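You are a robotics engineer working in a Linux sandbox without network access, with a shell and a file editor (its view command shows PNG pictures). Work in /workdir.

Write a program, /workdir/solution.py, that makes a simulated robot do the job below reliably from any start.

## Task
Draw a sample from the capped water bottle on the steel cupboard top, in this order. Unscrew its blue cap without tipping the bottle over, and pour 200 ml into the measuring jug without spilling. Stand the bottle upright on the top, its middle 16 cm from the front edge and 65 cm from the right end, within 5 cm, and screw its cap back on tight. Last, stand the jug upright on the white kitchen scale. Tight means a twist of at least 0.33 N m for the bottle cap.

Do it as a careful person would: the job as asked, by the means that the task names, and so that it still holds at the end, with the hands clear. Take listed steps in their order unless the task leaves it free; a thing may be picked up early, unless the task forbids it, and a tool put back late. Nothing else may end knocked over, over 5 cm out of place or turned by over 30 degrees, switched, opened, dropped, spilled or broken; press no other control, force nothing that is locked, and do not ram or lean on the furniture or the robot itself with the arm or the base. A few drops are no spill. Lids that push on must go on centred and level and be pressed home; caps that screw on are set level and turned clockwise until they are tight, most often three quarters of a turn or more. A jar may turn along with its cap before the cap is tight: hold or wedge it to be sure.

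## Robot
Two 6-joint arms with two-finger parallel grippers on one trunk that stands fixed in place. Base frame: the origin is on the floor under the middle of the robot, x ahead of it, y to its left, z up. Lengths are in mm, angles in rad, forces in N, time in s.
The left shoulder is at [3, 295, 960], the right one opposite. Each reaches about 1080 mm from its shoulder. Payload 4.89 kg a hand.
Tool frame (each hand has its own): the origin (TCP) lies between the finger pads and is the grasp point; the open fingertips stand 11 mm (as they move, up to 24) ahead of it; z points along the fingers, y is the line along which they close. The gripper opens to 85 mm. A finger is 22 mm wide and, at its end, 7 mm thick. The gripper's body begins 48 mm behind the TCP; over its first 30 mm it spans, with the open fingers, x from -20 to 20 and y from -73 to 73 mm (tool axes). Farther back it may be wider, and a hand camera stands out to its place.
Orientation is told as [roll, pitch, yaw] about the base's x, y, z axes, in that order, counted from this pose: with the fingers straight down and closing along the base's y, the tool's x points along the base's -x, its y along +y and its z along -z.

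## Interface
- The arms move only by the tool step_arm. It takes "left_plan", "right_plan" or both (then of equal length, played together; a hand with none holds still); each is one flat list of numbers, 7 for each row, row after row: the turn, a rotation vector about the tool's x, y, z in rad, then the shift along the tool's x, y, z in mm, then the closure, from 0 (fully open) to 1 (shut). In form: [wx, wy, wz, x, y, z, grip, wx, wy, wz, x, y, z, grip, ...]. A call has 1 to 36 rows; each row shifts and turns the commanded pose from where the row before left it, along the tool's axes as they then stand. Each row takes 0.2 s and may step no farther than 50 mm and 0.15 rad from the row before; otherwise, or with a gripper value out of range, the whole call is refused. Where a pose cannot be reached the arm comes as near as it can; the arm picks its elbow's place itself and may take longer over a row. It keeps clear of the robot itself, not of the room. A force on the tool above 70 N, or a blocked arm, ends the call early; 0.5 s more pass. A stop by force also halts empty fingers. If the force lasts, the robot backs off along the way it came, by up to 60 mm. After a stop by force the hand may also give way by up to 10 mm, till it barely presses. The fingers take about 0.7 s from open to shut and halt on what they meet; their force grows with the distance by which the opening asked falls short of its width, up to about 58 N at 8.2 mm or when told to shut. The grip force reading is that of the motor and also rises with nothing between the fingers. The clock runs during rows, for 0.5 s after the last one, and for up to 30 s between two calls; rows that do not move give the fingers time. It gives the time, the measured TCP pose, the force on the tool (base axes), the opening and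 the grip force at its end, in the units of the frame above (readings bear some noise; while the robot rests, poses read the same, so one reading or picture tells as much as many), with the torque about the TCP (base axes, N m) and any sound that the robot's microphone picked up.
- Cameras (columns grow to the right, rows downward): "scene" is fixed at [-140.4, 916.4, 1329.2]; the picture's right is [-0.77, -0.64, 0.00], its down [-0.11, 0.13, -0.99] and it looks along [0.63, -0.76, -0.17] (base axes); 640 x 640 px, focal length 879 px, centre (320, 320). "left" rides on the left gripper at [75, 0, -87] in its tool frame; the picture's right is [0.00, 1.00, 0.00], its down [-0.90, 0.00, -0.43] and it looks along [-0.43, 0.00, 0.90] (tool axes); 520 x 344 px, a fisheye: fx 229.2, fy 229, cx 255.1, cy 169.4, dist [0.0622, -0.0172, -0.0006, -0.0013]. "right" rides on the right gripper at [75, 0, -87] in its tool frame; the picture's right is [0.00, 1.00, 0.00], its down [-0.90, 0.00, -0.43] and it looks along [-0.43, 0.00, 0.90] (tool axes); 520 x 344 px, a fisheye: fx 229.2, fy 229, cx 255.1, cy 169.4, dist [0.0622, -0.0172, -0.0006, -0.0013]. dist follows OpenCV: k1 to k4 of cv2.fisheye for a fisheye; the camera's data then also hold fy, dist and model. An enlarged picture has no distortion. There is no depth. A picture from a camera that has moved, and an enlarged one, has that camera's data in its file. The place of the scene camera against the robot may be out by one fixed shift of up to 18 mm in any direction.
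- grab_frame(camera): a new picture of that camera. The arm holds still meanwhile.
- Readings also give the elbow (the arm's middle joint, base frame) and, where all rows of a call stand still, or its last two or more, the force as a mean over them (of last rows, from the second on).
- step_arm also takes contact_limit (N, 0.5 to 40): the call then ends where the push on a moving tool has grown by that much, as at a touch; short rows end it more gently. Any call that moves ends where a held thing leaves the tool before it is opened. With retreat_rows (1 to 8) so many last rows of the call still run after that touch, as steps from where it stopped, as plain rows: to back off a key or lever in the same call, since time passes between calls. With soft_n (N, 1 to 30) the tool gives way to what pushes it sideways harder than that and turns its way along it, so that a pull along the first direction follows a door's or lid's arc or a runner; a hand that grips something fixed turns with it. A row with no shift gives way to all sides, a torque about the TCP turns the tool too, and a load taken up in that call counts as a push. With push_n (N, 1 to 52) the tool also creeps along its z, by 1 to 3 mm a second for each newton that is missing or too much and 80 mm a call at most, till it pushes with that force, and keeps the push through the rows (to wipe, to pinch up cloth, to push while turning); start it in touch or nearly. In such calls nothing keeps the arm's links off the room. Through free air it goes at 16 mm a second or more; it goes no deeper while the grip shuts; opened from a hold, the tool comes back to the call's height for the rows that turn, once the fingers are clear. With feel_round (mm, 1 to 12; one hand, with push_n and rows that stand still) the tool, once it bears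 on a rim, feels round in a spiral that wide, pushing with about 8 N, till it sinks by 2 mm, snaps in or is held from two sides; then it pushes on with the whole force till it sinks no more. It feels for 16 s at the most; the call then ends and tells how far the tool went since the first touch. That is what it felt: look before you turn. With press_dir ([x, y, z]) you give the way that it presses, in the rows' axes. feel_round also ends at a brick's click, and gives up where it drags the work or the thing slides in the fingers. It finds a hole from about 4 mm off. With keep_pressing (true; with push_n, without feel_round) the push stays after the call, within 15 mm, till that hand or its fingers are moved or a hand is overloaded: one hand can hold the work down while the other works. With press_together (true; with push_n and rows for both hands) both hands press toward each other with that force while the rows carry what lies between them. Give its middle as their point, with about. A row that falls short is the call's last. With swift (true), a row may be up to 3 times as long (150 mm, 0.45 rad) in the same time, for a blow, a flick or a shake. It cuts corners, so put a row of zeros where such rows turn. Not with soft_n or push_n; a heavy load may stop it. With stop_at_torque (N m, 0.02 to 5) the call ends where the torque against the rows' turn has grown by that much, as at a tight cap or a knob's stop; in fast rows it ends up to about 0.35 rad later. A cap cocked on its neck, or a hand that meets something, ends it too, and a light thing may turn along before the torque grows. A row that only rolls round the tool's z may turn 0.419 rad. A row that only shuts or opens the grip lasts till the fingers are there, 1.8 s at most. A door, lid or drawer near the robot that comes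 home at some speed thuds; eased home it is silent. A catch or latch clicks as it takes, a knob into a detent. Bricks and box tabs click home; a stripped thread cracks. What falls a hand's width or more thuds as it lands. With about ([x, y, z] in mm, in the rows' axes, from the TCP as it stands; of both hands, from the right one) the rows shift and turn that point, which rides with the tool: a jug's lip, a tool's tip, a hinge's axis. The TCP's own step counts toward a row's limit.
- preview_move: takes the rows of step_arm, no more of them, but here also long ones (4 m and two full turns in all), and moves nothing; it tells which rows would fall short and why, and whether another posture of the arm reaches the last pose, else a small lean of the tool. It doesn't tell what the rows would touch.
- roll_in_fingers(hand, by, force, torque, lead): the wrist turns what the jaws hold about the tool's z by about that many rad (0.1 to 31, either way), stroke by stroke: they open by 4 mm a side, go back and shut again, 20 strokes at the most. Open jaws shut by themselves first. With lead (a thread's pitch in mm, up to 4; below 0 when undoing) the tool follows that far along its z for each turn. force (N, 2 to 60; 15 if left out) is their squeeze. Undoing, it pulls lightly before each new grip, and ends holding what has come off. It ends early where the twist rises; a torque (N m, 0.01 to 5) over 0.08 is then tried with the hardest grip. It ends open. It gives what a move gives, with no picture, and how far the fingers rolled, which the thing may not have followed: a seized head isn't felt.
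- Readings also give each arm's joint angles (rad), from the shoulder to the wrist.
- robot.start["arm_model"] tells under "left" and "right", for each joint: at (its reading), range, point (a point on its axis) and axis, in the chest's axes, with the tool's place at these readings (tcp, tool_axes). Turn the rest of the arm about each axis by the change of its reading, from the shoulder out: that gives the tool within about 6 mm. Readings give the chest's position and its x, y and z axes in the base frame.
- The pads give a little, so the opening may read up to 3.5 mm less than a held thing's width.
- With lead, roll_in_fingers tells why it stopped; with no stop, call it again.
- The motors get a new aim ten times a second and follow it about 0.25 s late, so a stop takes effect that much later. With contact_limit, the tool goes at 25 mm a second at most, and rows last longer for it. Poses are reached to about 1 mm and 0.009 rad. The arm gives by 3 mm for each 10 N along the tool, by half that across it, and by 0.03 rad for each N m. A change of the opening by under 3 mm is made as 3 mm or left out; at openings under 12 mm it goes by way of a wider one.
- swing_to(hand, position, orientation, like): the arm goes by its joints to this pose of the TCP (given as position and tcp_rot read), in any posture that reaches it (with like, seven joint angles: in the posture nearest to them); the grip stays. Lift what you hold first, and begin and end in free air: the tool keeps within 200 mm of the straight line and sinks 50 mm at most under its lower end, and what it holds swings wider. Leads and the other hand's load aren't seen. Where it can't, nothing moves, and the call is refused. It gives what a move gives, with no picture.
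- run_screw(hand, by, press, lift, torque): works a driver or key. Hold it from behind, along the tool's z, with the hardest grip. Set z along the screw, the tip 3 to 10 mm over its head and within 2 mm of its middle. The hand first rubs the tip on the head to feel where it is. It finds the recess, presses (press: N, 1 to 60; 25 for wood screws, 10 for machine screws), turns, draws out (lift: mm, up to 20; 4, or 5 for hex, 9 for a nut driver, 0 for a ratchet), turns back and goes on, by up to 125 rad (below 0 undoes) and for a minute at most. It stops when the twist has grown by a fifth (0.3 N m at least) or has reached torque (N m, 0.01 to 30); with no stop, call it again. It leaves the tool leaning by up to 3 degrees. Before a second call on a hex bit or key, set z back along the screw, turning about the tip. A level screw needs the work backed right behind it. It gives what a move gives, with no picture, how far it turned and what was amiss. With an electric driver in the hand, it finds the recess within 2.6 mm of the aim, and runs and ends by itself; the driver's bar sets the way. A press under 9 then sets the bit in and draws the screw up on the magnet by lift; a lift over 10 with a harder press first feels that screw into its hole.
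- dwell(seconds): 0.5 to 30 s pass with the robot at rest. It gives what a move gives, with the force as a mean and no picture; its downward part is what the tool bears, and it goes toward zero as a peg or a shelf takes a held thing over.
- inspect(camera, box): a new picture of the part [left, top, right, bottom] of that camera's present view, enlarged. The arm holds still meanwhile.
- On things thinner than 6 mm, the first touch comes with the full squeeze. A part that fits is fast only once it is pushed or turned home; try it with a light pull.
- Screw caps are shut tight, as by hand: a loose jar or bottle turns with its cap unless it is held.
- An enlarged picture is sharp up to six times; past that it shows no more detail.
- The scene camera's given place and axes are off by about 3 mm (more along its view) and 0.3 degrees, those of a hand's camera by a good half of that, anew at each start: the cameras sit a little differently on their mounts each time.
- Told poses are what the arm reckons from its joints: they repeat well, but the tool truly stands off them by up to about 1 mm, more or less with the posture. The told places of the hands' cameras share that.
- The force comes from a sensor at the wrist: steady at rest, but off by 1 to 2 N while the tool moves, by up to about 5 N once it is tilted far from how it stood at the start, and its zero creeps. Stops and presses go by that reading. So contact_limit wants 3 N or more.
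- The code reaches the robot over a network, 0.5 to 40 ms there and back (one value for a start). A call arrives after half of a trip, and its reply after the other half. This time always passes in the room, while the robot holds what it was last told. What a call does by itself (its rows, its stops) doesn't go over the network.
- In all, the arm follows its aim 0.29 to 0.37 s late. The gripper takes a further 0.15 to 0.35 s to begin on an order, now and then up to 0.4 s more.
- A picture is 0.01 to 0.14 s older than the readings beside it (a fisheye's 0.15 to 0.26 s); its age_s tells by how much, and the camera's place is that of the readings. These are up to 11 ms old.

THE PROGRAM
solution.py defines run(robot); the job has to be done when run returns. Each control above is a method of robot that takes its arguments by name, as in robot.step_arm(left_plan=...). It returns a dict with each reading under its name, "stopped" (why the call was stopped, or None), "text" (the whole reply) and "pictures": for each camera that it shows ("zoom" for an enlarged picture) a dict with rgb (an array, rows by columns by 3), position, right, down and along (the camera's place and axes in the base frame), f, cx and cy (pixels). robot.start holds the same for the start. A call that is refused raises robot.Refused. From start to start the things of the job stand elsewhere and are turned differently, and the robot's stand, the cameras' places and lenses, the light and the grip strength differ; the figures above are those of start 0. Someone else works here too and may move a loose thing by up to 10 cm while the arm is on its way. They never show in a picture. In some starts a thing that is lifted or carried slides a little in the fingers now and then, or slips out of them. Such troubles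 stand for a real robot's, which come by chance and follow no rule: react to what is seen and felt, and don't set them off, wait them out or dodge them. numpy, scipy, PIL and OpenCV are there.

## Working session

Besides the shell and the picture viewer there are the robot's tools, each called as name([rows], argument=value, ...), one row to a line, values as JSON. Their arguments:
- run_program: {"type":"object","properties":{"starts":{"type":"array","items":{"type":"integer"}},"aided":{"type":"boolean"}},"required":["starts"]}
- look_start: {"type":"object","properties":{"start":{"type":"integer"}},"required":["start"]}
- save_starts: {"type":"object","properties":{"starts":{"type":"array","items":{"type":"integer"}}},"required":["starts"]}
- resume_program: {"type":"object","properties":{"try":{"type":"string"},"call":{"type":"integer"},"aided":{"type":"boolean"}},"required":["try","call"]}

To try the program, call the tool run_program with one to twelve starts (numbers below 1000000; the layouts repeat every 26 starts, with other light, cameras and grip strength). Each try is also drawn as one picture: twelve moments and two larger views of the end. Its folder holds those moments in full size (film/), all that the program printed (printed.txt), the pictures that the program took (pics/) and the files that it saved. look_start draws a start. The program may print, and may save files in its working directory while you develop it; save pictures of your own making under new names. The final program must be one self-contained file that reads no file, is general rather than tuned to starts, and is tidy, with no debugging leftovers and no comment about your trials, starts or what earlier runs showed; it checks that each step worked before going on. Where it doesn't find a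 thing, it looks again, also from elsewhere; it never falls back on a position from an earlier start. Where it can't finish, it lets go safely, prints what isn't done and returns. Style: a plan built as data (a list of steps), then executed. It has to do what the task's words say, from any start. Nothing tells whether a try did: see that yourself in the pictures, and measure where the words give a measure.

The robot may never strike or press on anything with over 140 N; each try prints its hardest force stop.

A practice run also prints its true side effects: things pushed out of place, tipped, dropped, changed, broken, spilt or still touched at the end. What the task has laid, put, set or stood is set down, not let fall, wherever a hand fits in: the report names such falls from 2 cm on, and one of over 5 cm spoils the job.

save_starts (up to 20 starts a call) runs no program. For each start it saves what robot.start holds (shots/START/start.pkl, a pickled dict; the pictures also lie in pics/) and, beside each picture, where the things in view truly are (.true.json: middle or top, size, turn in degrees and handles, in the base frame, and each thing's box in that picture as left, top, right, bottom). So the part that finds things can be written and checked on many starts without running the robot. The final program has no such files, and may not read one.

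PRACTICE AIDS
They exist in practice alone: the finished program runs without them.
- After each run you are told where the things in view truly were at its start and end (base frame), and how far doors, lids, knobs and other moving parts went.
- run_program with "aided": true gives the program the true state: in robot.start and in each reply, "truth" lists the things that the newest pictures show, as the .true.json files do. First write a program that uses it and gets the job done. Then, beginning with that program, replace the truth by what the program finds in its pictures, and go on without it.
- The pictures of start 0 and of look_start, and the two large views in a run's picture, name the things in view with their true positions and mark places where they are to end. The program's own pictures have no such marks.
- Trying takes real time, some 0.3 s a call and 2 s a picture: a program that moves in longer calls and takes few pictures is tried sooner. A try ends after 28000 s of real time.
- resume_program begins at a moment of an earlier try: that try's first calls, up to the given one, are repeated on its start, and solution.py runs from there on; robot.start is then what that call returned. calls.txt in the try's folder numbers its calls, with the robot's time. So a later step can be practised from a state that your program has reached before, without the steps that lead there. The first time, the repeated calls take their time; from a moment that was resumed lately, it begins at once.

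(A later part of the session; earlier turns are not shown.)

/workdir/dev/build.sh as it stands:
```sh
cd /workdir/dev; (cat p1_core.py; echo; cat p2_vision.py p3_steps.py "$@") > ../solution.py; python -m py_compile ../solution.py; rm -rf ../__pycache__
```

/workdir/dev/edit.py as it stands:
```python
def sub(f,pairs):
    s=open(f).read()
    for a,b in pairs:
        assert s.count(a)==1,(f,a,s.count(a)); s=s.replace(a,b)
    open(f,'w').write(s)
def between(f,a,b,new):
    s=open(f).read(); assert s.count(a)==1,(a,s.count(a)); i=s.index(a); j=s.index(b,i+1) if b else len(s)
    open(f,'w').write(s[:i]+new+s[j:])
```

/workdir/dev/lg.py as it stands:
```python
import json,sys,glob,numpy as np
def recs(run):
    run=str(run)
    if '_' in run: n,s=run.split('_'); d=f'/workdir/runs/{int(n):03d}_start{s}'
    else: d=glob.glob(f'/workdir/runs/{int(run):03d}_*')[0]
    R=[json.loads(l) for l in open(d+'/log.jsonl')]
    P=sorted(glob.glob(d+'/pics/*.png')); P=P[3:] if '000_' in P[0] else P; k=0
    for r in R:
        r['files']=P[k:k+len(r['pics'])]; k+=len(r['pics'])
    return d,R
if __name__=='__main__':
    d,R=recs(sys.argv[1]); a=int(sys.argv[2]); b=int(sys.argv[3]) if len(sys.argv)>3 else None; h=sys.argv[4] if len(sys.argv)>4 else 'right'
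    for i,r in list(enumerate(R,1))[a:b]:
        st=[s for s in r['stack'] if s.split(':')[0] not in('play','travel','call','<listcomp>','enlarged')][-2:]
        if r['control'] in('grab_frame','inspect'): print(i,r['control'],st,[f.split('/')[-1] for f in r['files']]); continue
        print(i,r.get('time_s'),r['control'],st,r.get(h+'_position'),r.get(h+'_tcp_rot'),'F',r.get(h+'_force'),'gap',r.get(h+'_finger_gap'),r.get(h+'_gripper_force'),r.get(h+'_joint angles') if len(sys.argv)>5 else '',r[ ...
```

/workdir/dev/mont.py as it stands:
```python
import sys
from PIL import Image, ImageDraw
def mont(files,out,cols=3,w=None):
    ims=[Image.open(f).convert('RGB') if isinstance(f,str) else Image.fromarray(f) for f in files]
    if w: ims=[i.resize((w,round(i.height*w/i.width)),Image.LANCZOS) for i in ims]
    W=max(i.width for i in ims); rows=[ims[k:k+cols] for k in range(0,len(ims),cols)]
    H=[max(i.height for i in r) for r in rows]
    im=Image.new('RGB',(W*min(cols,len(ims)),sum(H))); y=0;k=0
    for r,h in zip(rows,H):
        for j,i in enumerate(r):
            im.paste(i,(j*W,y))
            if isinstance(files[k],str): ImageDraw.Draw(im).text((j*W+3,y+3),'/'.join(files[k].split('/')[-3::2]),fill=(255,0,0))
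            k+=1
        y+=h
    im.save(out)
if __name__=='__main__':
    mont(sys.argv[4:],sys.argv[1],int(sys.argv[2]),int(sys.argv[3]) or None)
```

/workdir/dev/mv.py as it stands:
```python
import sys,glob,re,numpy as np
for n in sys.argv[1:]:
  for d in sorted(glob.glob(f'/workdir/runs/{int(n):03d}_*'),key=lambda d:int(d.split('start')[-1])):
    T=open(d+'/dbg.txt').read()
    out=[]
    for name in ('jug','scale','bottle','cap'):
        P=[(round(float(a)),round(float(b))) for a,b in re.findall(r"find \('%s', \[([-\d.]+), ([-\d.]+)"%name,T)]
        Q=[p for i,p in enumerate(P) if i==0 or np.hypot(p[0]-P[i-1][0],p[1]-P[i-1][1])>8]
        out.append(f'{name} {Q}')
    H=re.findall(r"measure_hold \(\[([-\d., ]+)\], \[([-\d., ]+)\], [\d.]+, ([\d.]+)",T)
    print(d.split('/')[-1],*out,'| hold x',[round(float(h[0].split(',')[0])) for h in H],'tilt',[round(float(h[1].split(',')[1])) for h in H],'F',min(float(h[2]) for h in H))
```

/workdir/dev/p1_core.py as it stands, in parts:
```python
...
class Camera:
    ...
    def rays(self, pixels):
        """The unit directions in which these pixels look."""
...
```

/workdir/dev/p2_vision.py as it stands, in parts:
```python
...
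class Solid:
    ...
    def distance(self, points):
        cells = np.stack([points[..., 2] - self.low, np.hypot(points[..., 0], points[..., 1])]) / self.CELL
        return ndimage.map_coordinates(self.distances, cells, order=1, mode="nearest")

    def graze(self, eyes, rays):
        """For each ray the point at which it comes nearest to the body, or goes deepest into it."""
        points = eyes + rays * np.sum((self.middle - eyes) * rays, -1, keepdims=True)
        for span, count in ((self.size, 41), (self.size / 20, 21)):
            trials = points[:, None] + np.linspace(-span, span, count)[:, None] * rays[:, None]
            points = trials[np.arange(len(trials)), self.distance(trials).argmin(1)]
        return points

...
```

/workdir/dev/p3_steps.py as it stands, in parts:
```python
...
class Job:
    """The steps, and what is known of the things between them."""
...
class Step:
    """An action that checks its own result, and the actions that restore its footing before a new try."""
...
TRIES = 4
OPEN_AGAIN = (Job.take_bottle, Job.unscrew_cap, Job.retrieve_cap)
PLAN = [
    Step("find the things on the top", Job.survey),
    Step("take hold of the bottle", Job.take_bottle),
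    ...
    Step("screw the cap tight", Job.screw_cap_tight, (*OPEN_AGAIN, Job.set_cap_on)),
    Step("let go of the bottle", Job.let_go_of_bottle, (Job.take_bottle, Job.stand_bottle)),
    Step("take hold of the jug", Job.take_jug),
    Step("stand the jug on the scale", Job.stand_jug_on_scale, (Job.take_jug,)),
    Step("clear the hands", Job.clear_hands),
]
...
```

run_program(starts=[105,109,119,123,125,127,128,129,118,121,104,111])

```text
start 105: the program ran to its end; ended at 422 s after 177 calls; force stops 0; side effects: none; picture: runs/037_start105/film.png
truly, at the start (base frame, mm): capped water bottle middle [709.0, -91.0, 1017.0], turned -33.0 degrees; measuring jug middle [837.0, -91.0, 972.0], turned -98.0 degrees; packing cupboard top top [842.0, -100.0, 900.0], turned -90.0 degrees; kitchen scale pan top [665.0, 194.0, 918.0], turned 180.0 degrees; bottle cap middle [709.0, -91.0, 1130.0], turned -33.0 degrees
truly, at the end (base frame, mm): capped water bottle middle [707.0, -153.0, 1017.0], turned -64.0 degrees; measuring jug middle [673.0, 177.0, 990.0], turned -66.0 degrees; packing cupboard top top [842.0, -100.0, 900.0], turned -90.0 degrees; kitchen scale pan top [665.0, 194.0, 918.0], turned 180.0 degrees; kitchen scale tare button middle [610.0, 298.0, 919.0], slid to -0.0 (shut 0.0, open 2.0); kitchen scale middle [665.0, 212.0, 909.0], turned 180.0 degrees; sponge middle [688.0, 500.0, 916.0]
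truly, parts that move: kitchen scale tare button slides from 0 (shut) to 2 (open) mm: -0 at the start, -0 to -0 on the way, -0 at the end
The jug holds 199 ml.
The cap bears 0.59 N m.
The job is done.

start 109: the program ran to its end; ended at 398 s after 163 calls; force stops 0; side effects: none; picture: runs/037_start109/film.png
truly, at the start (base frame, mm): capped water bottle middle [724.0, -130.0, 1017.0], turned -92.0 degrees; measuring jug middle [956.0, -29.0, 972.0], turned -154.0 degrees; packing cupboard top top [842.0, -150.0, 900.0], turned -90.0 degrees; kitchen scale pan top [665.0, 144.0, 918.0], turned 180.0 degrees; kitchen scale tare button middle [610.0, 248.0, 919.0], slid to -0.0 (shut 0.0, open 2.0); bottle cap middle [724.0, -130.0, 1130.0], turned -92.0 degrees; kitchen scale middle [665.0, 162.0, 909.0], turned 180.0 degrees
truly, at the end (base frame, mm): capped water bottle middle [699.0, -203.0, 1017.0], turned -103.0 degrees; measuring jug middle [647.0, 129.0, 990.0], turned -160.0 degrees; packing cupboard top top [842.0, -150.0, 900.0], turned -90.0 degrees; kitchen scale tare button middle [610.0, 248.0, 919.0], slid to -0.0 (shut 0.0, open 2.0); kitchen scale middle [665.0, 162.0, 909.0], turned 180.0 degrees; bottle cap middle [699.0, -203.0, 1130.0], turned -102.0 degrees; sponge middle [688.0, 450.0, 916.0]
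truly, parts that move: kitchen scale tare button slides from 0 (shut) to 2 (open) mm: -0 at the start, -0 to -0 on the way, -0 at the end; descaler spray trigger turns from 0 (shut) to 20 (open) degrees: -0 at the start, -0 to -0 on the way, -0 at the end
The jug holds 196 ml.
The cap bears 0.71 N m.
The job is done.

start 119: the program ran to its end; ended at 409 s after 166 calls; force stops 0; side effects: none; picture: runs/037_start119/film.png
truly, at the start (base frame, mm): capped water bottle middle [741.0, -145.0, 1017.0], turned 71.0 degrees; measuring jug middle [942.0, -21.0, 972.0], turned -38.0 degrees; packing cupboard top top [842.0, -150.0, 900.0], turned -90.0 degrees; kitchen scale pan top [665.0, 144.0, 918.0], turned 180.0 degrees; bottle cap middle [741.0, -145.0, 1130.0], turned 71.0 degrees
truly, at the end (base frame, mm): capped water bottle middle [701.0, -199.0, 1017.0], turned 75.0 degrees; measuring jug middle [676.0, 138.0, 990.0], turned -33.0 degrees; packing cupboard top top [842.0, -150.0, 900.0], turned -90.0 degrees; kitchen scale pan top [665.0, 144.0, 918.0], turned 180.0 degrees; kitchen scale tare button middle [610.0, 248.0, 919.0], slid to -0.0 (shut 0.0, open 2.0); kitchen scale middle [665.0, 162.0, 909.0], turned 180.0 degrees; bottle cap middle [701.0, -199.0, 1130.0], turned 63.0 degrees; sponge middle [688.0, 450.0, 916.0]
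truly, parts that move: kitchen scale tare button slides from 0 (shut) to 2 (open) mm: -0 at the start, -0 to -0 on the way, -0 at the end; descaler spray trigger turns from 0 (shut) to 20 (open) degrees: -0 at the start, -0 to -0 on the way, -0 at the end
The jug holds 197 ml.
The cap bears 0.68 N m.
The job is done.

start 123: the program ran to its end; ended at 406 s after 177 calls; force stops 0; side effects: none; picture: runs/037_start123/film.png
truly, at the start (base frame, mm): capped water bottle middle [700.0, -30.0, 1017.0], turned 180.0 degrees; measuring jug middle [856.0, 34.0, 972.0], turned -117.0 degrees; packing cupboard top top [842.0, -50.0, 900.0], turned -90.0 degrees; kitchen scale pan top [665.0, 244.0, 918.0], turned 180.0 degrees; bottle cap middle [700.0, -30.0, 1130.0], turned 180.0 degrees; kitchen scale tare button middle [610.0, 348.0, 919.0], slid to -0.0 (shut 0.0, open 2.0); kitchen scale middle [665.0, 262.0, 909.0], turned 180.0 degrees
truly, at the end (base frame, mm): capped water bottle middle [706.0, -103.0, 1017.0], turned 176.0 degrees; measuring jug middle [655.0, 245.0, 990.0], turned -169.0 degrees; packing cupboard top top [842.0, -50.0, 900.0], turned -90.0 degrees; kitchen scale pan top [665.0, 244.0, 918.0], turned 180.0 degrees; kitchen scale middle [665.0, 262.0, 909.0], turned 180.0 degrees; kitchen scale tare button middle [610.0, 348.0, 919.0], slid to -0.0 (shut 0.0, open 2.0); bottle cap middle [706.0, -103.0, 1130.0], turned 162.0 degrees
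truly, parts that move: kitchen scale tare button slides from 0 (shut) to 2 (open) mm: -0 at the start, -0 to -0 on the way, -0 at the end
The jug holds 203 ml.
The cap bears 0.52 N m.
The job is done.

start 125: the program ran to its end; ended at 399 s after 172 calls; force stops 0; side effects: none; picture: runs/037_start125/film.png
truly, at the start (base frame, mm): capped water bottle middle [735.0, -96.0, 1017.0], turned 141.0 degrees; measuring jug middle [963.0, 32.0, 972.0], turned 32.0 degrees; packing cupboard top top [892.0, -100.0, 900.0], turned -90.0 degrees; kitchen scale pan top [715.0, 194.0, 918.0], turned 180.0 degrees; bottle cap middle [735.0, -96.0, 1130.0], turned 141.0 degrees; kitchen scale tare button middle [660.0, 298.0, 919.0], slid to -0.0 (shut 0.0, open 2.0)
truly, at the end (base frame, mm): capped water bottle middle [760.0, -148.0, 1017.0], turned 149.0 degrees; measuring jug middle [731.0, 201.0, 990.0], turned 31.0 degrees; packing cupboard top top [892.0, -100.0, 900.0], turned -90.0 degrees; kitchen scale pan top [715.0, 194.0, 918.0], turned -180.0 degrees; kitchen scale tare button middle [660.0, 298.0, 919.0], slid to -0.0 (shut 0.0, open 2.0); kitchen scale middle [715.0, 212.0, 909.0], turned -180.0 degrees; bottle cap middle [760.0, -148.0, 1130.0], turned 137.0 degrees
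truly, parts that move: kitchen scale tare button slides from 0 (shut) to 2 (open) mm: -0 at the start, -0 to -0 on the way, -0 at the end; descaler spray trigger turns from 0 (shut) to 20 (open) degrees: -0 at the start, -0 to -0 on the way, -0 at the end
The jug holds 202 ml.
The cap bears 0.62 N m.
The job is done.

start 127: the program ran to its end; ended at 409 s after 173 calls; force stops 0; side effects: none; picture: runs/037_start127/film.png
truly, at the start (base frame, mm): capped water bottle middle [703.0, -100.0, 1017.0], turned -108.0 degrees; measuring jug middle [897.0, 13.0, 972.0], turned 70.0 degrees; packing cupboard top top [842.0, -100.0, 900.0], turned -90.0 degrees; kitchen scale pan top [665.0, 194.0, 918.0], turned 180.0 degrees; bottle cap middle [703.0, -100.0, 1130.0], turned -108.0 degrees; kitchen scale tare button middle [610.0, 298.0, 919.0], slid to -0.0 (shut 0.0, open 2.0)
truly, at the end (base frame, mm): capped water bottle middle [706.0, -155.0, 1017.0], turned -102.0 degrees; measuring jug middle [681.0, 197.0, 990.0], turned 15.0 degrees; packing cupboard top top [842.0, -100.0, 900.0], turned -90.0 degrees; kitchen scale pan top [665.0, 194.0, 918.0], turned -180.0 degrees; kitchen scale tare button middle [610.0, 298.0, 919.0], slid to -0.0 (shut 0.0, open 2.0); kitchen scale middle [665.0, 212.0, 909.0], turned -180.0 degrees; bottle cap middle [706.0, -155.0, 1130.0], turned -116.0 degrees; sponge middle [688.0, 500.0, 916.0]
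truly, parts that move: kitchen scale tare button slides from 0 (shut) to 2 (open) mm: -0 at the start, -0 to -0 on the way, -0 at the end
The jug holds 199 ml.
The cap bears 0.59 N m.
The job is done.

start 128: the program ran to its end; ended at 402 s after 168 calls; force stops 0; side effects: none; picture: runs/037_start128/film.png
truly, at the start (base frame, mm): capped water bottle middle [717.0, -79.0, 1017.0], turned 141.0 degrees; measuring jug middle [901.0, 34.0, 972.0], turned -98.0 degrees; packing cupboard top top [842.0, -100.0, 900.0], turned -90.0 degrees; kitchen scale pan top [665.0, 194.0, 918.0], turned 180.0 degrees; bottle cap middle [717.0, -79.0, 1130.0], turned 141.0 degrees
truly, at the end (base frame, mm): capped water bottle middle [704.0, -148.0, 1017.0], turned 149.0 degrees; measuring jug middle [672.0, 178.0, 990.0], turned -64.0 degrees; packing cupboard top top [842.0, -100.0, 900.0], turned -90.0 degrees; kitchen scale pan top [665.0, 194.0, 918.0], turned -180.0 degrees; kitchen scale tare button middle [610.0, 298.0, 919.0], slid to -0.0 (shut 0.0, open 2.0); kitchen scale middle [665.0, 212.0, 909.0], turned -180.0 degrees; bottle cap middle [704.0, -148.0, 1130.0], turned 139.0 degrees; sponge middle [688.0, 500.0, 916.0]
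truly, parts that move: kitchen scale tare button slides from 0 (shut) to 2 (open) mm: -0 at the start, -0 to -0 on the way, -0 at the end; descaler spray trigger turns from 0 (shut) to 20 (open) degrees: -0 at the start, -0 to -0 on the way, -0 at the end
The jug holds 197 ml.
The cap bears 0.66 N m.
The job is done.

start 129: the program ran to its end; ended at 406 s after 170 calls; force stops 0; side effects: none; picture: runs/037_start129/film.png
truly, at the start (base frame, mm): capped water bottle middle [694.0, -115.0, 1017.0], turned -149.0 degrees; measuring jug middle [932.0, -5.0, 972.0], turned 11.0 degrees; packing cupboard top top [842.0, -150.0, 900.0], turned -90.0 degrees; kitchen scale pan top [665.0, 144.0, 918.0], turned 180.0 degrees; bottle cap middle [694.0, -115.0, 1130.0], turned -149.0 degrees
truly, at the end (base frame, mm): capped water bottle middle [710.0, -204.0, 1017.0], turned -139.0 degrees; measuring jug middle [686.0, 151.0, 990.0], turned 19.0 degrees; packing cupboard top top [842.0, -150.0, 900.0], turned -90.0 degrees; kitchen scale pan top [665.0, 144.0, 918.0], turned -180.0 degrees; kitchen scale tare button middle [610.0, 248.0, 919.0], slid to -0.0 (shut 0.0, open 2.0); kitchen scale middle [665.0, 162.0, 909.0], turned -180.0 degrees; bottle cap middle [710.0, -204.0, 1130.0], turned -153.0 degrees; sponge middle [688.0, 450.0, 916.0]
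truly, parts that move: kitchen scale tare button slides from 0 (shut) to 2 (open) mm: -0 at the start, -0 to -0 on the way, -0 at the end; descaler spray trigger turns from 0 (shut) to 20 (open) degrees: -0 at the start, -0 to -0 on the way, -0 at the end
The jug holds 198 ml.
The cap bears 0.74 N m.
The job is done.

start 118: the program ran to its end; ended at 408 s after 168 calls; force stops 0; side effects: none; picture: runs/037_start118/film.png
truly, at the start (base frame, mm): capped water bottle middle [744.0, -64.0, 1017.0], turned 27.0 degrees; measuring jug middle [959.0, -17.0, 972.0], turned 164.0 degrees; packing cupboard top top [842.0, -100.0, 900.0], turned -90.0 degrees; kitchen scale pan top [665.0, 194.0, 918.0], turned 180.0 degrees; bottle cap middle [744.0, -64.0, 1130.0], turned 27.0 degrees; kitchen scale tare button middle [610.0, 298.0, 919.0], slid to -0.0 (shut 0.0, open 2.0)
truly, at the end (base frame, mm): capped water bottle middle [707.0, -149.0, 1017.0], turned 41.0 degrees; measuring jug middle [651.0, 198.0, 990.0], turned 170.0 degrees; packing cupboard top top [842.0, -100.0, 900.0], turned -90.0 degrees; kitchen scale pan top [665.0, 194.0, 918.0], turned -180.0 degrees; kitchen scale tare button middle [610.0, 298.0, 919.0], slid to -0.0 (shut 0.0, open 2.0); kitchen scale middle [665.0, 212.0, 909.0], turned -180.0 degrees; bottle cap middle [707.0, -149.0, 1130.0], turned 19.0 degrees; sponge middle [688.0, 500.0, 916.0]
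truly, parts that move: kitchen scale tare button slides from 0 (shut) to 2 (open) mm: -0 at the start, -0 to -0 on the way, -0 at the end
The jug holds 202 ml.
The cap bears 0.60 N m.
The job is done.

start 121: the program ran to its end; ended at 411 s after 182 calls; force stops 0; side effects: none; picture: runs/037_start121/film.png
truly, at the start (base frame, mm): capped water bottle middle [760.0, -67.0, 1017.0], turned 129.0 degrees; measuring jug middle [903.0, -39.0, 972.0], turned -93.0 degrees; packing cupboard top top [842.0, -100.0, 900.0], turned -90.0 degrees; kitchen scale pan top [665.0, 194.0, 918.0], turned 180.0 degrees; kitchen scale tare button middle [610.0, 298.0, 919.0], slid to -0.0 (shut 0.0, open 2.0); kitchen scale middle [665.0, 212.0, 909.0], turned 180.0 degrees; bottle cap middle [760.0, -67.0, 1130.0], turned 129.0 degrees
truly, at the end (base frame, mm): capped water bottle middle [705.0, -151.0, 1017.0], turned 113.0 degrees; measuring jug middle [672.0, 180.0, 990.0], turned -70.0 degrees; packing cupboard top top [842.0, -100.0, 900.0], turned -90.0 degrees; kitchen scale pan top [665.0, 194.0, 918.0], turned 180.0 degrees; kitchen scale tare button middle [610.0, 298.0, 919.0], slid to -0.0 (shut 0.0, open 2.0); kitchen scale middle [665.0, 212.0, 909.0], turned 180.0 degrees; bottle cap middle [705.0, -151.0, 1130.0], turned 105.0 degrees; sponge middle [688.0, 500.0, 916.0]
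truly, parts that move: kitchen scale tare button slides from 0 (shut) to 2 (open) mm: -0 at the start, -0 to -0 on the way, -0 at the end
The jug holds 202 ml.
The cap bears 0.61 N m.
The job is done.

start 104: the program ran to its end; ended at 427 s after 179 calls; force stops 0; side effects: none; picture: runs/037_start104/film.png
truly, at the start (base frame, mm): capped water bottle middle [752.0, -81.0, 1017.0], turned -71.0 degrees; measuring jug middle [996.0, 27.0, 972.0], turned -178.0 degrees; packing cupboard top top [842.0, -100.0, 900.0], turned -90.0 degrees; kitchen scale pan top [665.0, 194.0, 918.0], turned -180.0 degrees; bottle cap middle [752.0, -81.0, 1130.0], turned -71.0 degrees
truly, at the end (base frame, mm): capped water bottle middle [705.0, -148.0, 1017.0], turned -66.0 degrees; measuring jug middle [652.0, 197.0, 990.0], turned 178.0 degrees; packing cupboard top top [842.0, -100.0, 900.0], turned -90.0 degrees; kitchen scale pan top [665.0, 194.0, 918.0], turned -180.0 degrees; kitchen scale tare button middle [610.0, 298.0, 919.0], slid to -0.0 (shut 0.0, open 2.0); kitchen scale middle [665.0, 212.0, 909.0], turned -180.0 degrees; bottle cap middle [705.0, -148.0, 1130.0], turned -72.0 degrees; sponge middle [688.0, 500.0, 916.0]
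truly, parts that move: kitchen scale tare button slides from 0 (shut) to 2 (open) mm: -0 at the start, -0 to -0 on the way, -0 at the end; descaler spray trigger turns from 0 (shut) to 20 (open) degrees: -0 at the start, -0 to -0 on the way, -0 at the end
The jug holds 199 ml.
The cap bears 0.63 N m.
The job is done.

start 111: the program ran to its end; ended at 520 s after 230 calls; force stops 0; side effects: none; picture: runs/037_start111/film.png
truly, at the start (base frame, mm): capped water bottle middle [745.0, -124.0, 1017.0], turned 143.0 degrees; measuring jug middle [927.0, -58.0, 972.0], turned 75.0 degrees; packing cupboard top top [842.0, -150.0, 900.0], turned -90.0 degrees; kitchen scale pan top [665.0, 144.0, 918.0], turned 180.0 degrees; kitchen scale tare button middle [610.0, 248.0, 919.0], slid to -0.0 (shut 0.0, open 2.0); bottle cap middle [745.0, -124.0, 1130.0], turned 143.0 degrees
truly, at the end (base frame, mm): capped water bottle middle [707.0, -203.0, 1017.0], turned 150.0 degrees; measuring jug middle [656.0, 155.0, 990.0], turned 120.0 degrees; packing cupboard top top [842.0, -150.0, 900.0], turned -90.0 degrees; kitchen scale pan top [665.0, 144.0, 918.0], turned 180.0 degrees; kitchen scale tare button middle [610.0, 248.0, 919.0], slid to -0.0 (shut 0.0, open 2.0); kitchen scale middle [665.0, 162.0, 909.0], turned 180.0 degrees; bottle cap middle [707.0, -203.0, 1130.0], turned 136.0 degrees; sponge middle [688.0, 450.0, 916.0]
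truly, parts that move: kitchen scale tare button slides from 0 (shut) to 2 (open) mm: -0 at the start, -0 to -0 on the way, -0 at the end; right packing cupboard sliding door slides from 0 (shut) to 540 (open) mm: 0 at the start, 0 to 0 on the way, 0 at the end
Trouble while trying to lay the cap aside: a held thing has slipped.
The jug holds 195 ml.
The cap bears 0.64 N m.
The job is done.
```

```bash
cd /workdir/dev; python rep.py 37 | cut -c1-140; sed -n '/lay the cap aside/,/== pour/p' ../runs/037_start111/dbg.txt | grep -v "fit (" | cut -c1-150; python lg.py 37_111 35 62 right | cut -c1-300 | grep -v "inspect\|grab"; python mv.py 37 | cut -c1-220
```

```text
037_start104 V0 386 114.6/108 165.6/164 174.2/207 187.6/207 197.2/207 199.1/-182
037_start105 V0 439 107.1/115 176.1/185 185.7/216 191.4/216 196.2/216 199.1/-130
037_start109 V0 535 119.3/113 178.0/172 183.7/193 189.5/193 195.3/193 196.2/-34
037_start111 V0 509 115.5/106 172.3/168 193.4/196 195.3/-60
037_start118 V0 399 116.5/118 176.1/177 176.1/207 190.5/207 194.3/207 202.0/-169
037_start119 V0 413 127.7/118 162.7/156 181.8/201 188.5/201 194.3/201 197.2/-156
037_start121 V0 449 104.3/110 174.2/177 184.7/212 187.6/212 194.3/212 202.0/-120
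037_start123 V0 534 132.4/121 168.4/165 183.7/200 186.6/200 193.4/200 203.0/-35
037_start125 V0 527 120.2/109 180.9/161 182.8/190 188.5/190 191.4/190 196.2/190 202.0/-42
037_start127 V0 476 138.1/118 169.4/150 179.0/187 189.5/187 198.2/187 199.1/-93
037_start128 V0 451 103.4/112 161.8/178 184.7/221 194.3/221 197.2/-117
037_start129 V0 424 112.7/111 172.3/167 181.8/199 180.9/199 183.7/199 201.1/199 198.2/-145
== lay the cap aside 110.4 call 45
Trouble while trying to lay the cap aside: a held thing has slipped.
    find ('bottle', [743.3, -123.5, 900.0])
    measure_hold ([1.9, 0.8, 2.6], [0.7, 1.0], 47.3, 28.7)
    find_cap_on_neck (None, [-0.7, 1.6, -2.2])
    find ('cap', [699.8, -311.0, 900.0])
    feel ('right', False, [705.5, -312.5, 925.3])
    feel ('right', True, [783.8, -311.0, 925.7])
    find ('bottle', [742.6, -124.1, 900.0])
    measure_hold ([2.1, 0.9, 1.2], [0.6, 0.9], 47.3, 26.6)
== pour 200 ml into the jug 253.6 call 119
36 53.5 step_arm ['move:414', '_count:1724'] [740.2, -123.0, 1195.3] [-0.002, -0.002, 1.806] F [0.3, 1.2, 1.2] gap 56.3 0.0  []
38 61.1 step_arm ['move:414', '_count:1724'] [740.6, -123.3, 1194.9] [-0.002, 0.0, -1.33] F [0.1, 0.9, 0.6] gap 56.3 0.1  []
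40 65.5 step_arm ['move:414', '_count:1724'] [740.3, -123.0, 1195.3] [0.002, 0.0, 0.236] F [-0.1, 1.4, 0.5] gap 56.3 0.1  []
41 66.5 step_arm ['move:414', '_count:1724'] [745.2, -126.9, 1180.3] [0.002, 0.0, 0.234] F [0.3, 1.2, 0.8] gap 56.3 0.0  []
42 68.3 step_arm ['move:414', '_count:1724'] [746.0, -126.9, 1144.8] [0.002, 0.0, 0.234] F [0.0, 1.2, 0.3] gap 56.3 0.1  []
43 107.3 roll_in_fingers ['roll_cap:1361', '_count:1724'] [744.0, -124.9, 1155.2] [0.007, -0.002, 2.848] F [0.8, 0.5, 0.4] gap 30.8 56.1  ['fingers rolled: -8.901', 'strokes: 4', 'stopped: it has come off its thread and is still held']
44 108.8 step_arm ['set_jaws:381', '_count:1724'] [744.0, -124.9, 1155.2] [0.007, -0.002, 2.848] F [0.7, 0.7, 0.2] gap 30.8 34.5  []
45 110.4 step_arm ['move:414', '_count:1724'] [743.9, -125.1, 1180.0] [0.007, -0.002, 2.848] F [0.8, 1.3, 0.3] gap 30.8 34.5  []
46 114.9 step_arm ['move:414', '_count:1724'] [744.0, -125.2, 1180.4] [-0.003, 0.007, 0.232] F [0.5, 1.0, 0.3] gap 30.8 35.1  []
47 117.8 step_arm ['move:414', '_count:1724'] [784.5, -311.2, 1179.9] [-0.002, -0.005, -0.025] F [0.0, 1.5, -0.1] gap 30.8 35.0  []
48 120.6 step_arm ['move:414', '_count:1724'] [784.8, -310.8, 983.9] [-0.002, 0.004, -0.024] F [0.2, 0.3, -0.2] gap 24.4 0.0  ['heard: thud', 'stopped in row 12 (right hand): the held thing left the tool; the commanded pose is now the measured one']
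49 121.7 step_arm ['set_jaws:381', '_count:1724'] [784.8, -310.7, 984.3] [-0.002, 0.004, -0.024] F [0.1, 0.7, 0.5] gap 56.3 0.1  []
50 123.1 step_arm ['raise_right:1119', '_count:1724'] [784.5, -310.5, 1008.6] [-0.002, 0.004, -0.024] F [0.2, 1.1, -0.4] gap 56.3 0.0  []
51 125.8 step_arm ['raise_right:1120', '_count:1724'] [784.7, -310.1, 1179.4] [-0.002, 0.004, -0.024] F [-0.2, 0.6, -0.4] gap 56.3 0.1  []
52 129.0 step_arm ['move:414', '_count:1724'] [469.9, -429.6, 1319.6] [0.003, 0.002, -0.005] F [0.1, 0.7, 0.3] gap 56.3 0.0  []
53 130.5 step_arm ['set_jaws:381', '_count:1724'] [470.0, -429.6, 1319.6] [0.003, 0.002, -0.005] F [-0.1, 1.2, 0.9] gap 56.3 0.0  []
54 132.9 step_arm ['move:414', '_count:1724'] [470.0, -429.6, 1319.6] [0.003, 0.002, -0.005] F [-0.1, 0.8, 0.7] gap 56.3 0.1  []
55 134.4 step_arm ['rest_left:1106', '_count:1724'] [470.0, -429.6, 1319.6] [0.003, 0.002, -0.005] F [-0.2, 1.2, 0.5] gap 56.3 0.1  []
56 138.0 step_arm ['move:414', '_count:1724'] [470.0, -429.5, 1319.6] [0.003, 0.002, -0.005] F [-0.1, 1.1, 0.5] gap 56.3 0.0  []
57 138.9 step_arm ['set_jaws:381', '_count:1724'] [469.9, -429.6, 1319.6] [0.003, 0.002, -0.005] F [-0.3, 1.2, 0.6] gap 56.3 0.0  []
58 141.7 step_arm ['look_from:1059', '_count:1724'] [634.4, -154.3, 1329.4] [0.0, -0.312, 0.293] F [0.6, 1.1, -0.3] gap 56.3 0.1  []
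60 144.9 step_arm ['move:414', '_count:1724'] [469.3, -430.1, 1320.4] [-0.003, -0.004, 0.0] F [0.5, 0.7, 0.8] gap 56.3 0.3  []
61 147.4 step_arm ['move:414', '_count:1724'] [469.6, -430.1, 1320.4] [-0.003, -0.004, 0.0] F [0.4, 0.6, 0.6] gap 56.3 0.0  []
62 150.5 step_arm ['move:414', '_count:1724'] [469.6, -429.9, 1320.4] [-0.003, -0.004, 0.0] F [0.2, 0.7, 0.7] gap 56.3 0.1  []
037_start104 jug [(1012, 31), (670, 197)] scale [(662, 193)] bottle [(748, -82), (706, -147)] cap [(782, -253)] | hold x [3, 4, 3, 4, 4, 4, 3, 4, 3] tilt [0, 0, 0, 0, 1, 1, 1, 1, 1] F 23.0
037_start105 jug [(841, -78), (669, 192)] scale [(667, 193)] bottle [(712, -95), (710, -152)] cap [(786, -263)] | hold x [2, 2, 1, 0, 1, 2] tilt [2, 2, 2, 2, 2, 1] F 27.2
037_start109 jug [(967, -23), (659, 133)] scale [(660, 142)] bottle [(721, -133), (697, -203)] cap [(776, -314)] | hold x [2, 2, 2, 2, 2, 2] tilt [0, 0, 1, 0, 1, 1] F 28.9
037_start111 jug [(922, -71), (661, 143)] scale [(662, 143)] bottle [(742, -123), (705, -202)] cap [(700, -311), (780, -311)] | hold x [2, 2, 2, 2, 1, 0, 2, 2] tilt [1, 1, 1, 1, 2, -3, -4, 1] F 23.9
037_start118 jug [(975, -18), (665, 197)] scale [(660, 193)] bottle [(739, -62), (706, -146)] cap [(783, -253)] | hold x [4, 4, 3, 2, 3, 3] tilt [0, 1, -2, -3, -4, 1] F 26.4
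037_start119 jug [(926, -13), (661, 147)] scale [(657, 144)] bottle [(735, -144), (698, -198)] cap [(776, -309)] | hold x [4, 5, 6, 6, 4, 3] tilt [0, 1, 2, 1, -1, 1] F 29.5
037_start121 jug [(909, -19), (671, 197)] scale [(667, 197)] bottle [(761, -66), (709, -150)] cap [(785, -262)] | hold x [0, 0, 0, 1, 1, 1, -1, 1, 0] tilt [0, 0, 0, 0, 0, 1, 0, 0, 0] F 23.0
037_start123 jug [(863, 46), (671, 250)] scale [(664, 246)] bottle [(699, -31), (706, -101)] cap [(780, -208)] | hold x [1, 1, 2, 3, 1, 1] tilt [0, 1, 2, 1, 1, 1] F 23.1
037_start125 jug [(948, 25), (720, 199)] scale [(712, 193)] bottle [(730, -95), (758, -146)] cap [(811, -258)] | hold x [4, 5, 6, 5, 3, 5] tilt [1, 2, 1, -2, -3, 1] F 29.1
037_start127 jug [(894, -1), (669, 193)] scale [(664, 192)] bottle [(702, -103), (706, -154)] cap [(782, -265)] | hold x [1, 2, 3, 2, 2, -1] tilt [1, 1, 1, 1, 1, 1] F 24.6
037_start128 jug [(906, 53), (668, 194)] scale [(665, 197)] bottle [(720, -78), (707, -144)] cap [(781, -258)] | hold x [-1, 0, 0, 1, 0, 0] tilt [1, 1, 1, -1, 0, 0] F 23.9
037_start129 jug [(919, -6), (675, 147)] scale [(664, 144)] bottle [(694, -117), (710, -204)] cap [(785, -313)] | hold x [2, 3, 1, 3, 2, 2] tilt [0, 1, -3, -4, -6, 1] F 22.9
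```

View /tmp/a.png

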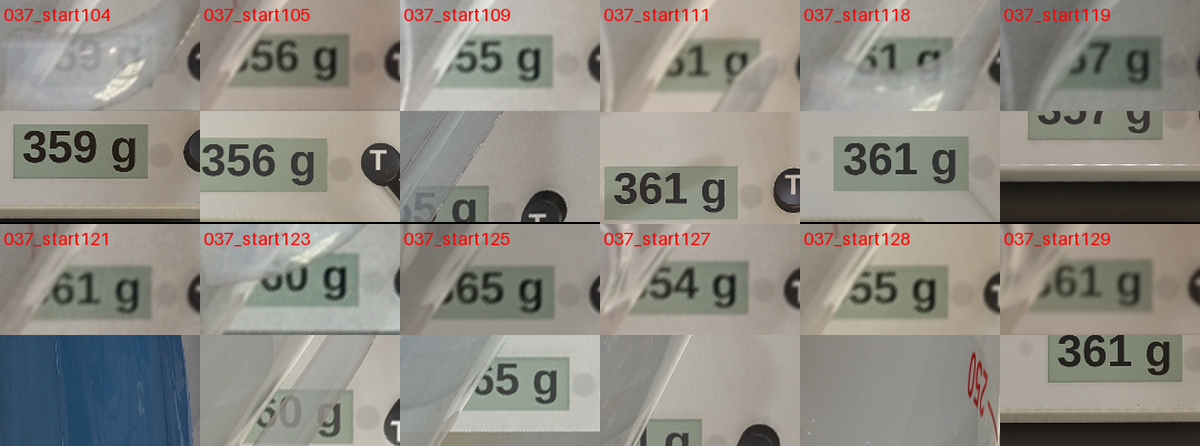

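```bash
cd /workdir/dev; cat > /tmp/e.py <<'E'
import sys; sys.path.insert(0,'/workdir/dev')
from edit import *
sub('p2_vision.py',[
("trials = points[:, None] + np.linspace(-span, span, count)[:, None] * rays[:, None]","probes = points[:, None] + np.linspace(-span, span, count)[:, None] * rays[:, None]"),
("points = trials[np.arange(len(trials)), self.distance(trials).argmin(1)]","points = probes[np.arange(len(probes)), self.distance(probes).argmin(1)]")])
sub('p3_steps.py',[
('''    Step("let go of the bottle", Job.let_go_of_bottle, (Job.take_bottle, Job.stand_bottle)),''','''    Step("let go of the bottle", Job.let_go_of_bottle, STAND_AGAIN),'''),
('''    Step("clear the hands", Job.clear_hands),''','''    Step("clear the hands", Job.clear_hands, (*STAND_AGAIN, Job.let_go_of_bottle)),'''),
('''OPEN_AGAIN = (Job.take_bottle, Job.unscrew_cap, Job.retrieve_cap)
''','''OPEN_AGAIN = (Job.take_bottle, Job.unscrew_cap, Job.retrieve_cap)
STAND_AGAIN = (Job.take_bottle, Job.stand_bottle)
''')])
E
python /tmp/e.py; cp p3_steps.py p3_steps_v6.py; sh build.sh log.py dbg.py; python chk.py | tail -3 | cut -c1-200
```

```text
undefined []
unused []
long [1682, 1683, 1684, 1706, 1710, 1711, 1717]
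```

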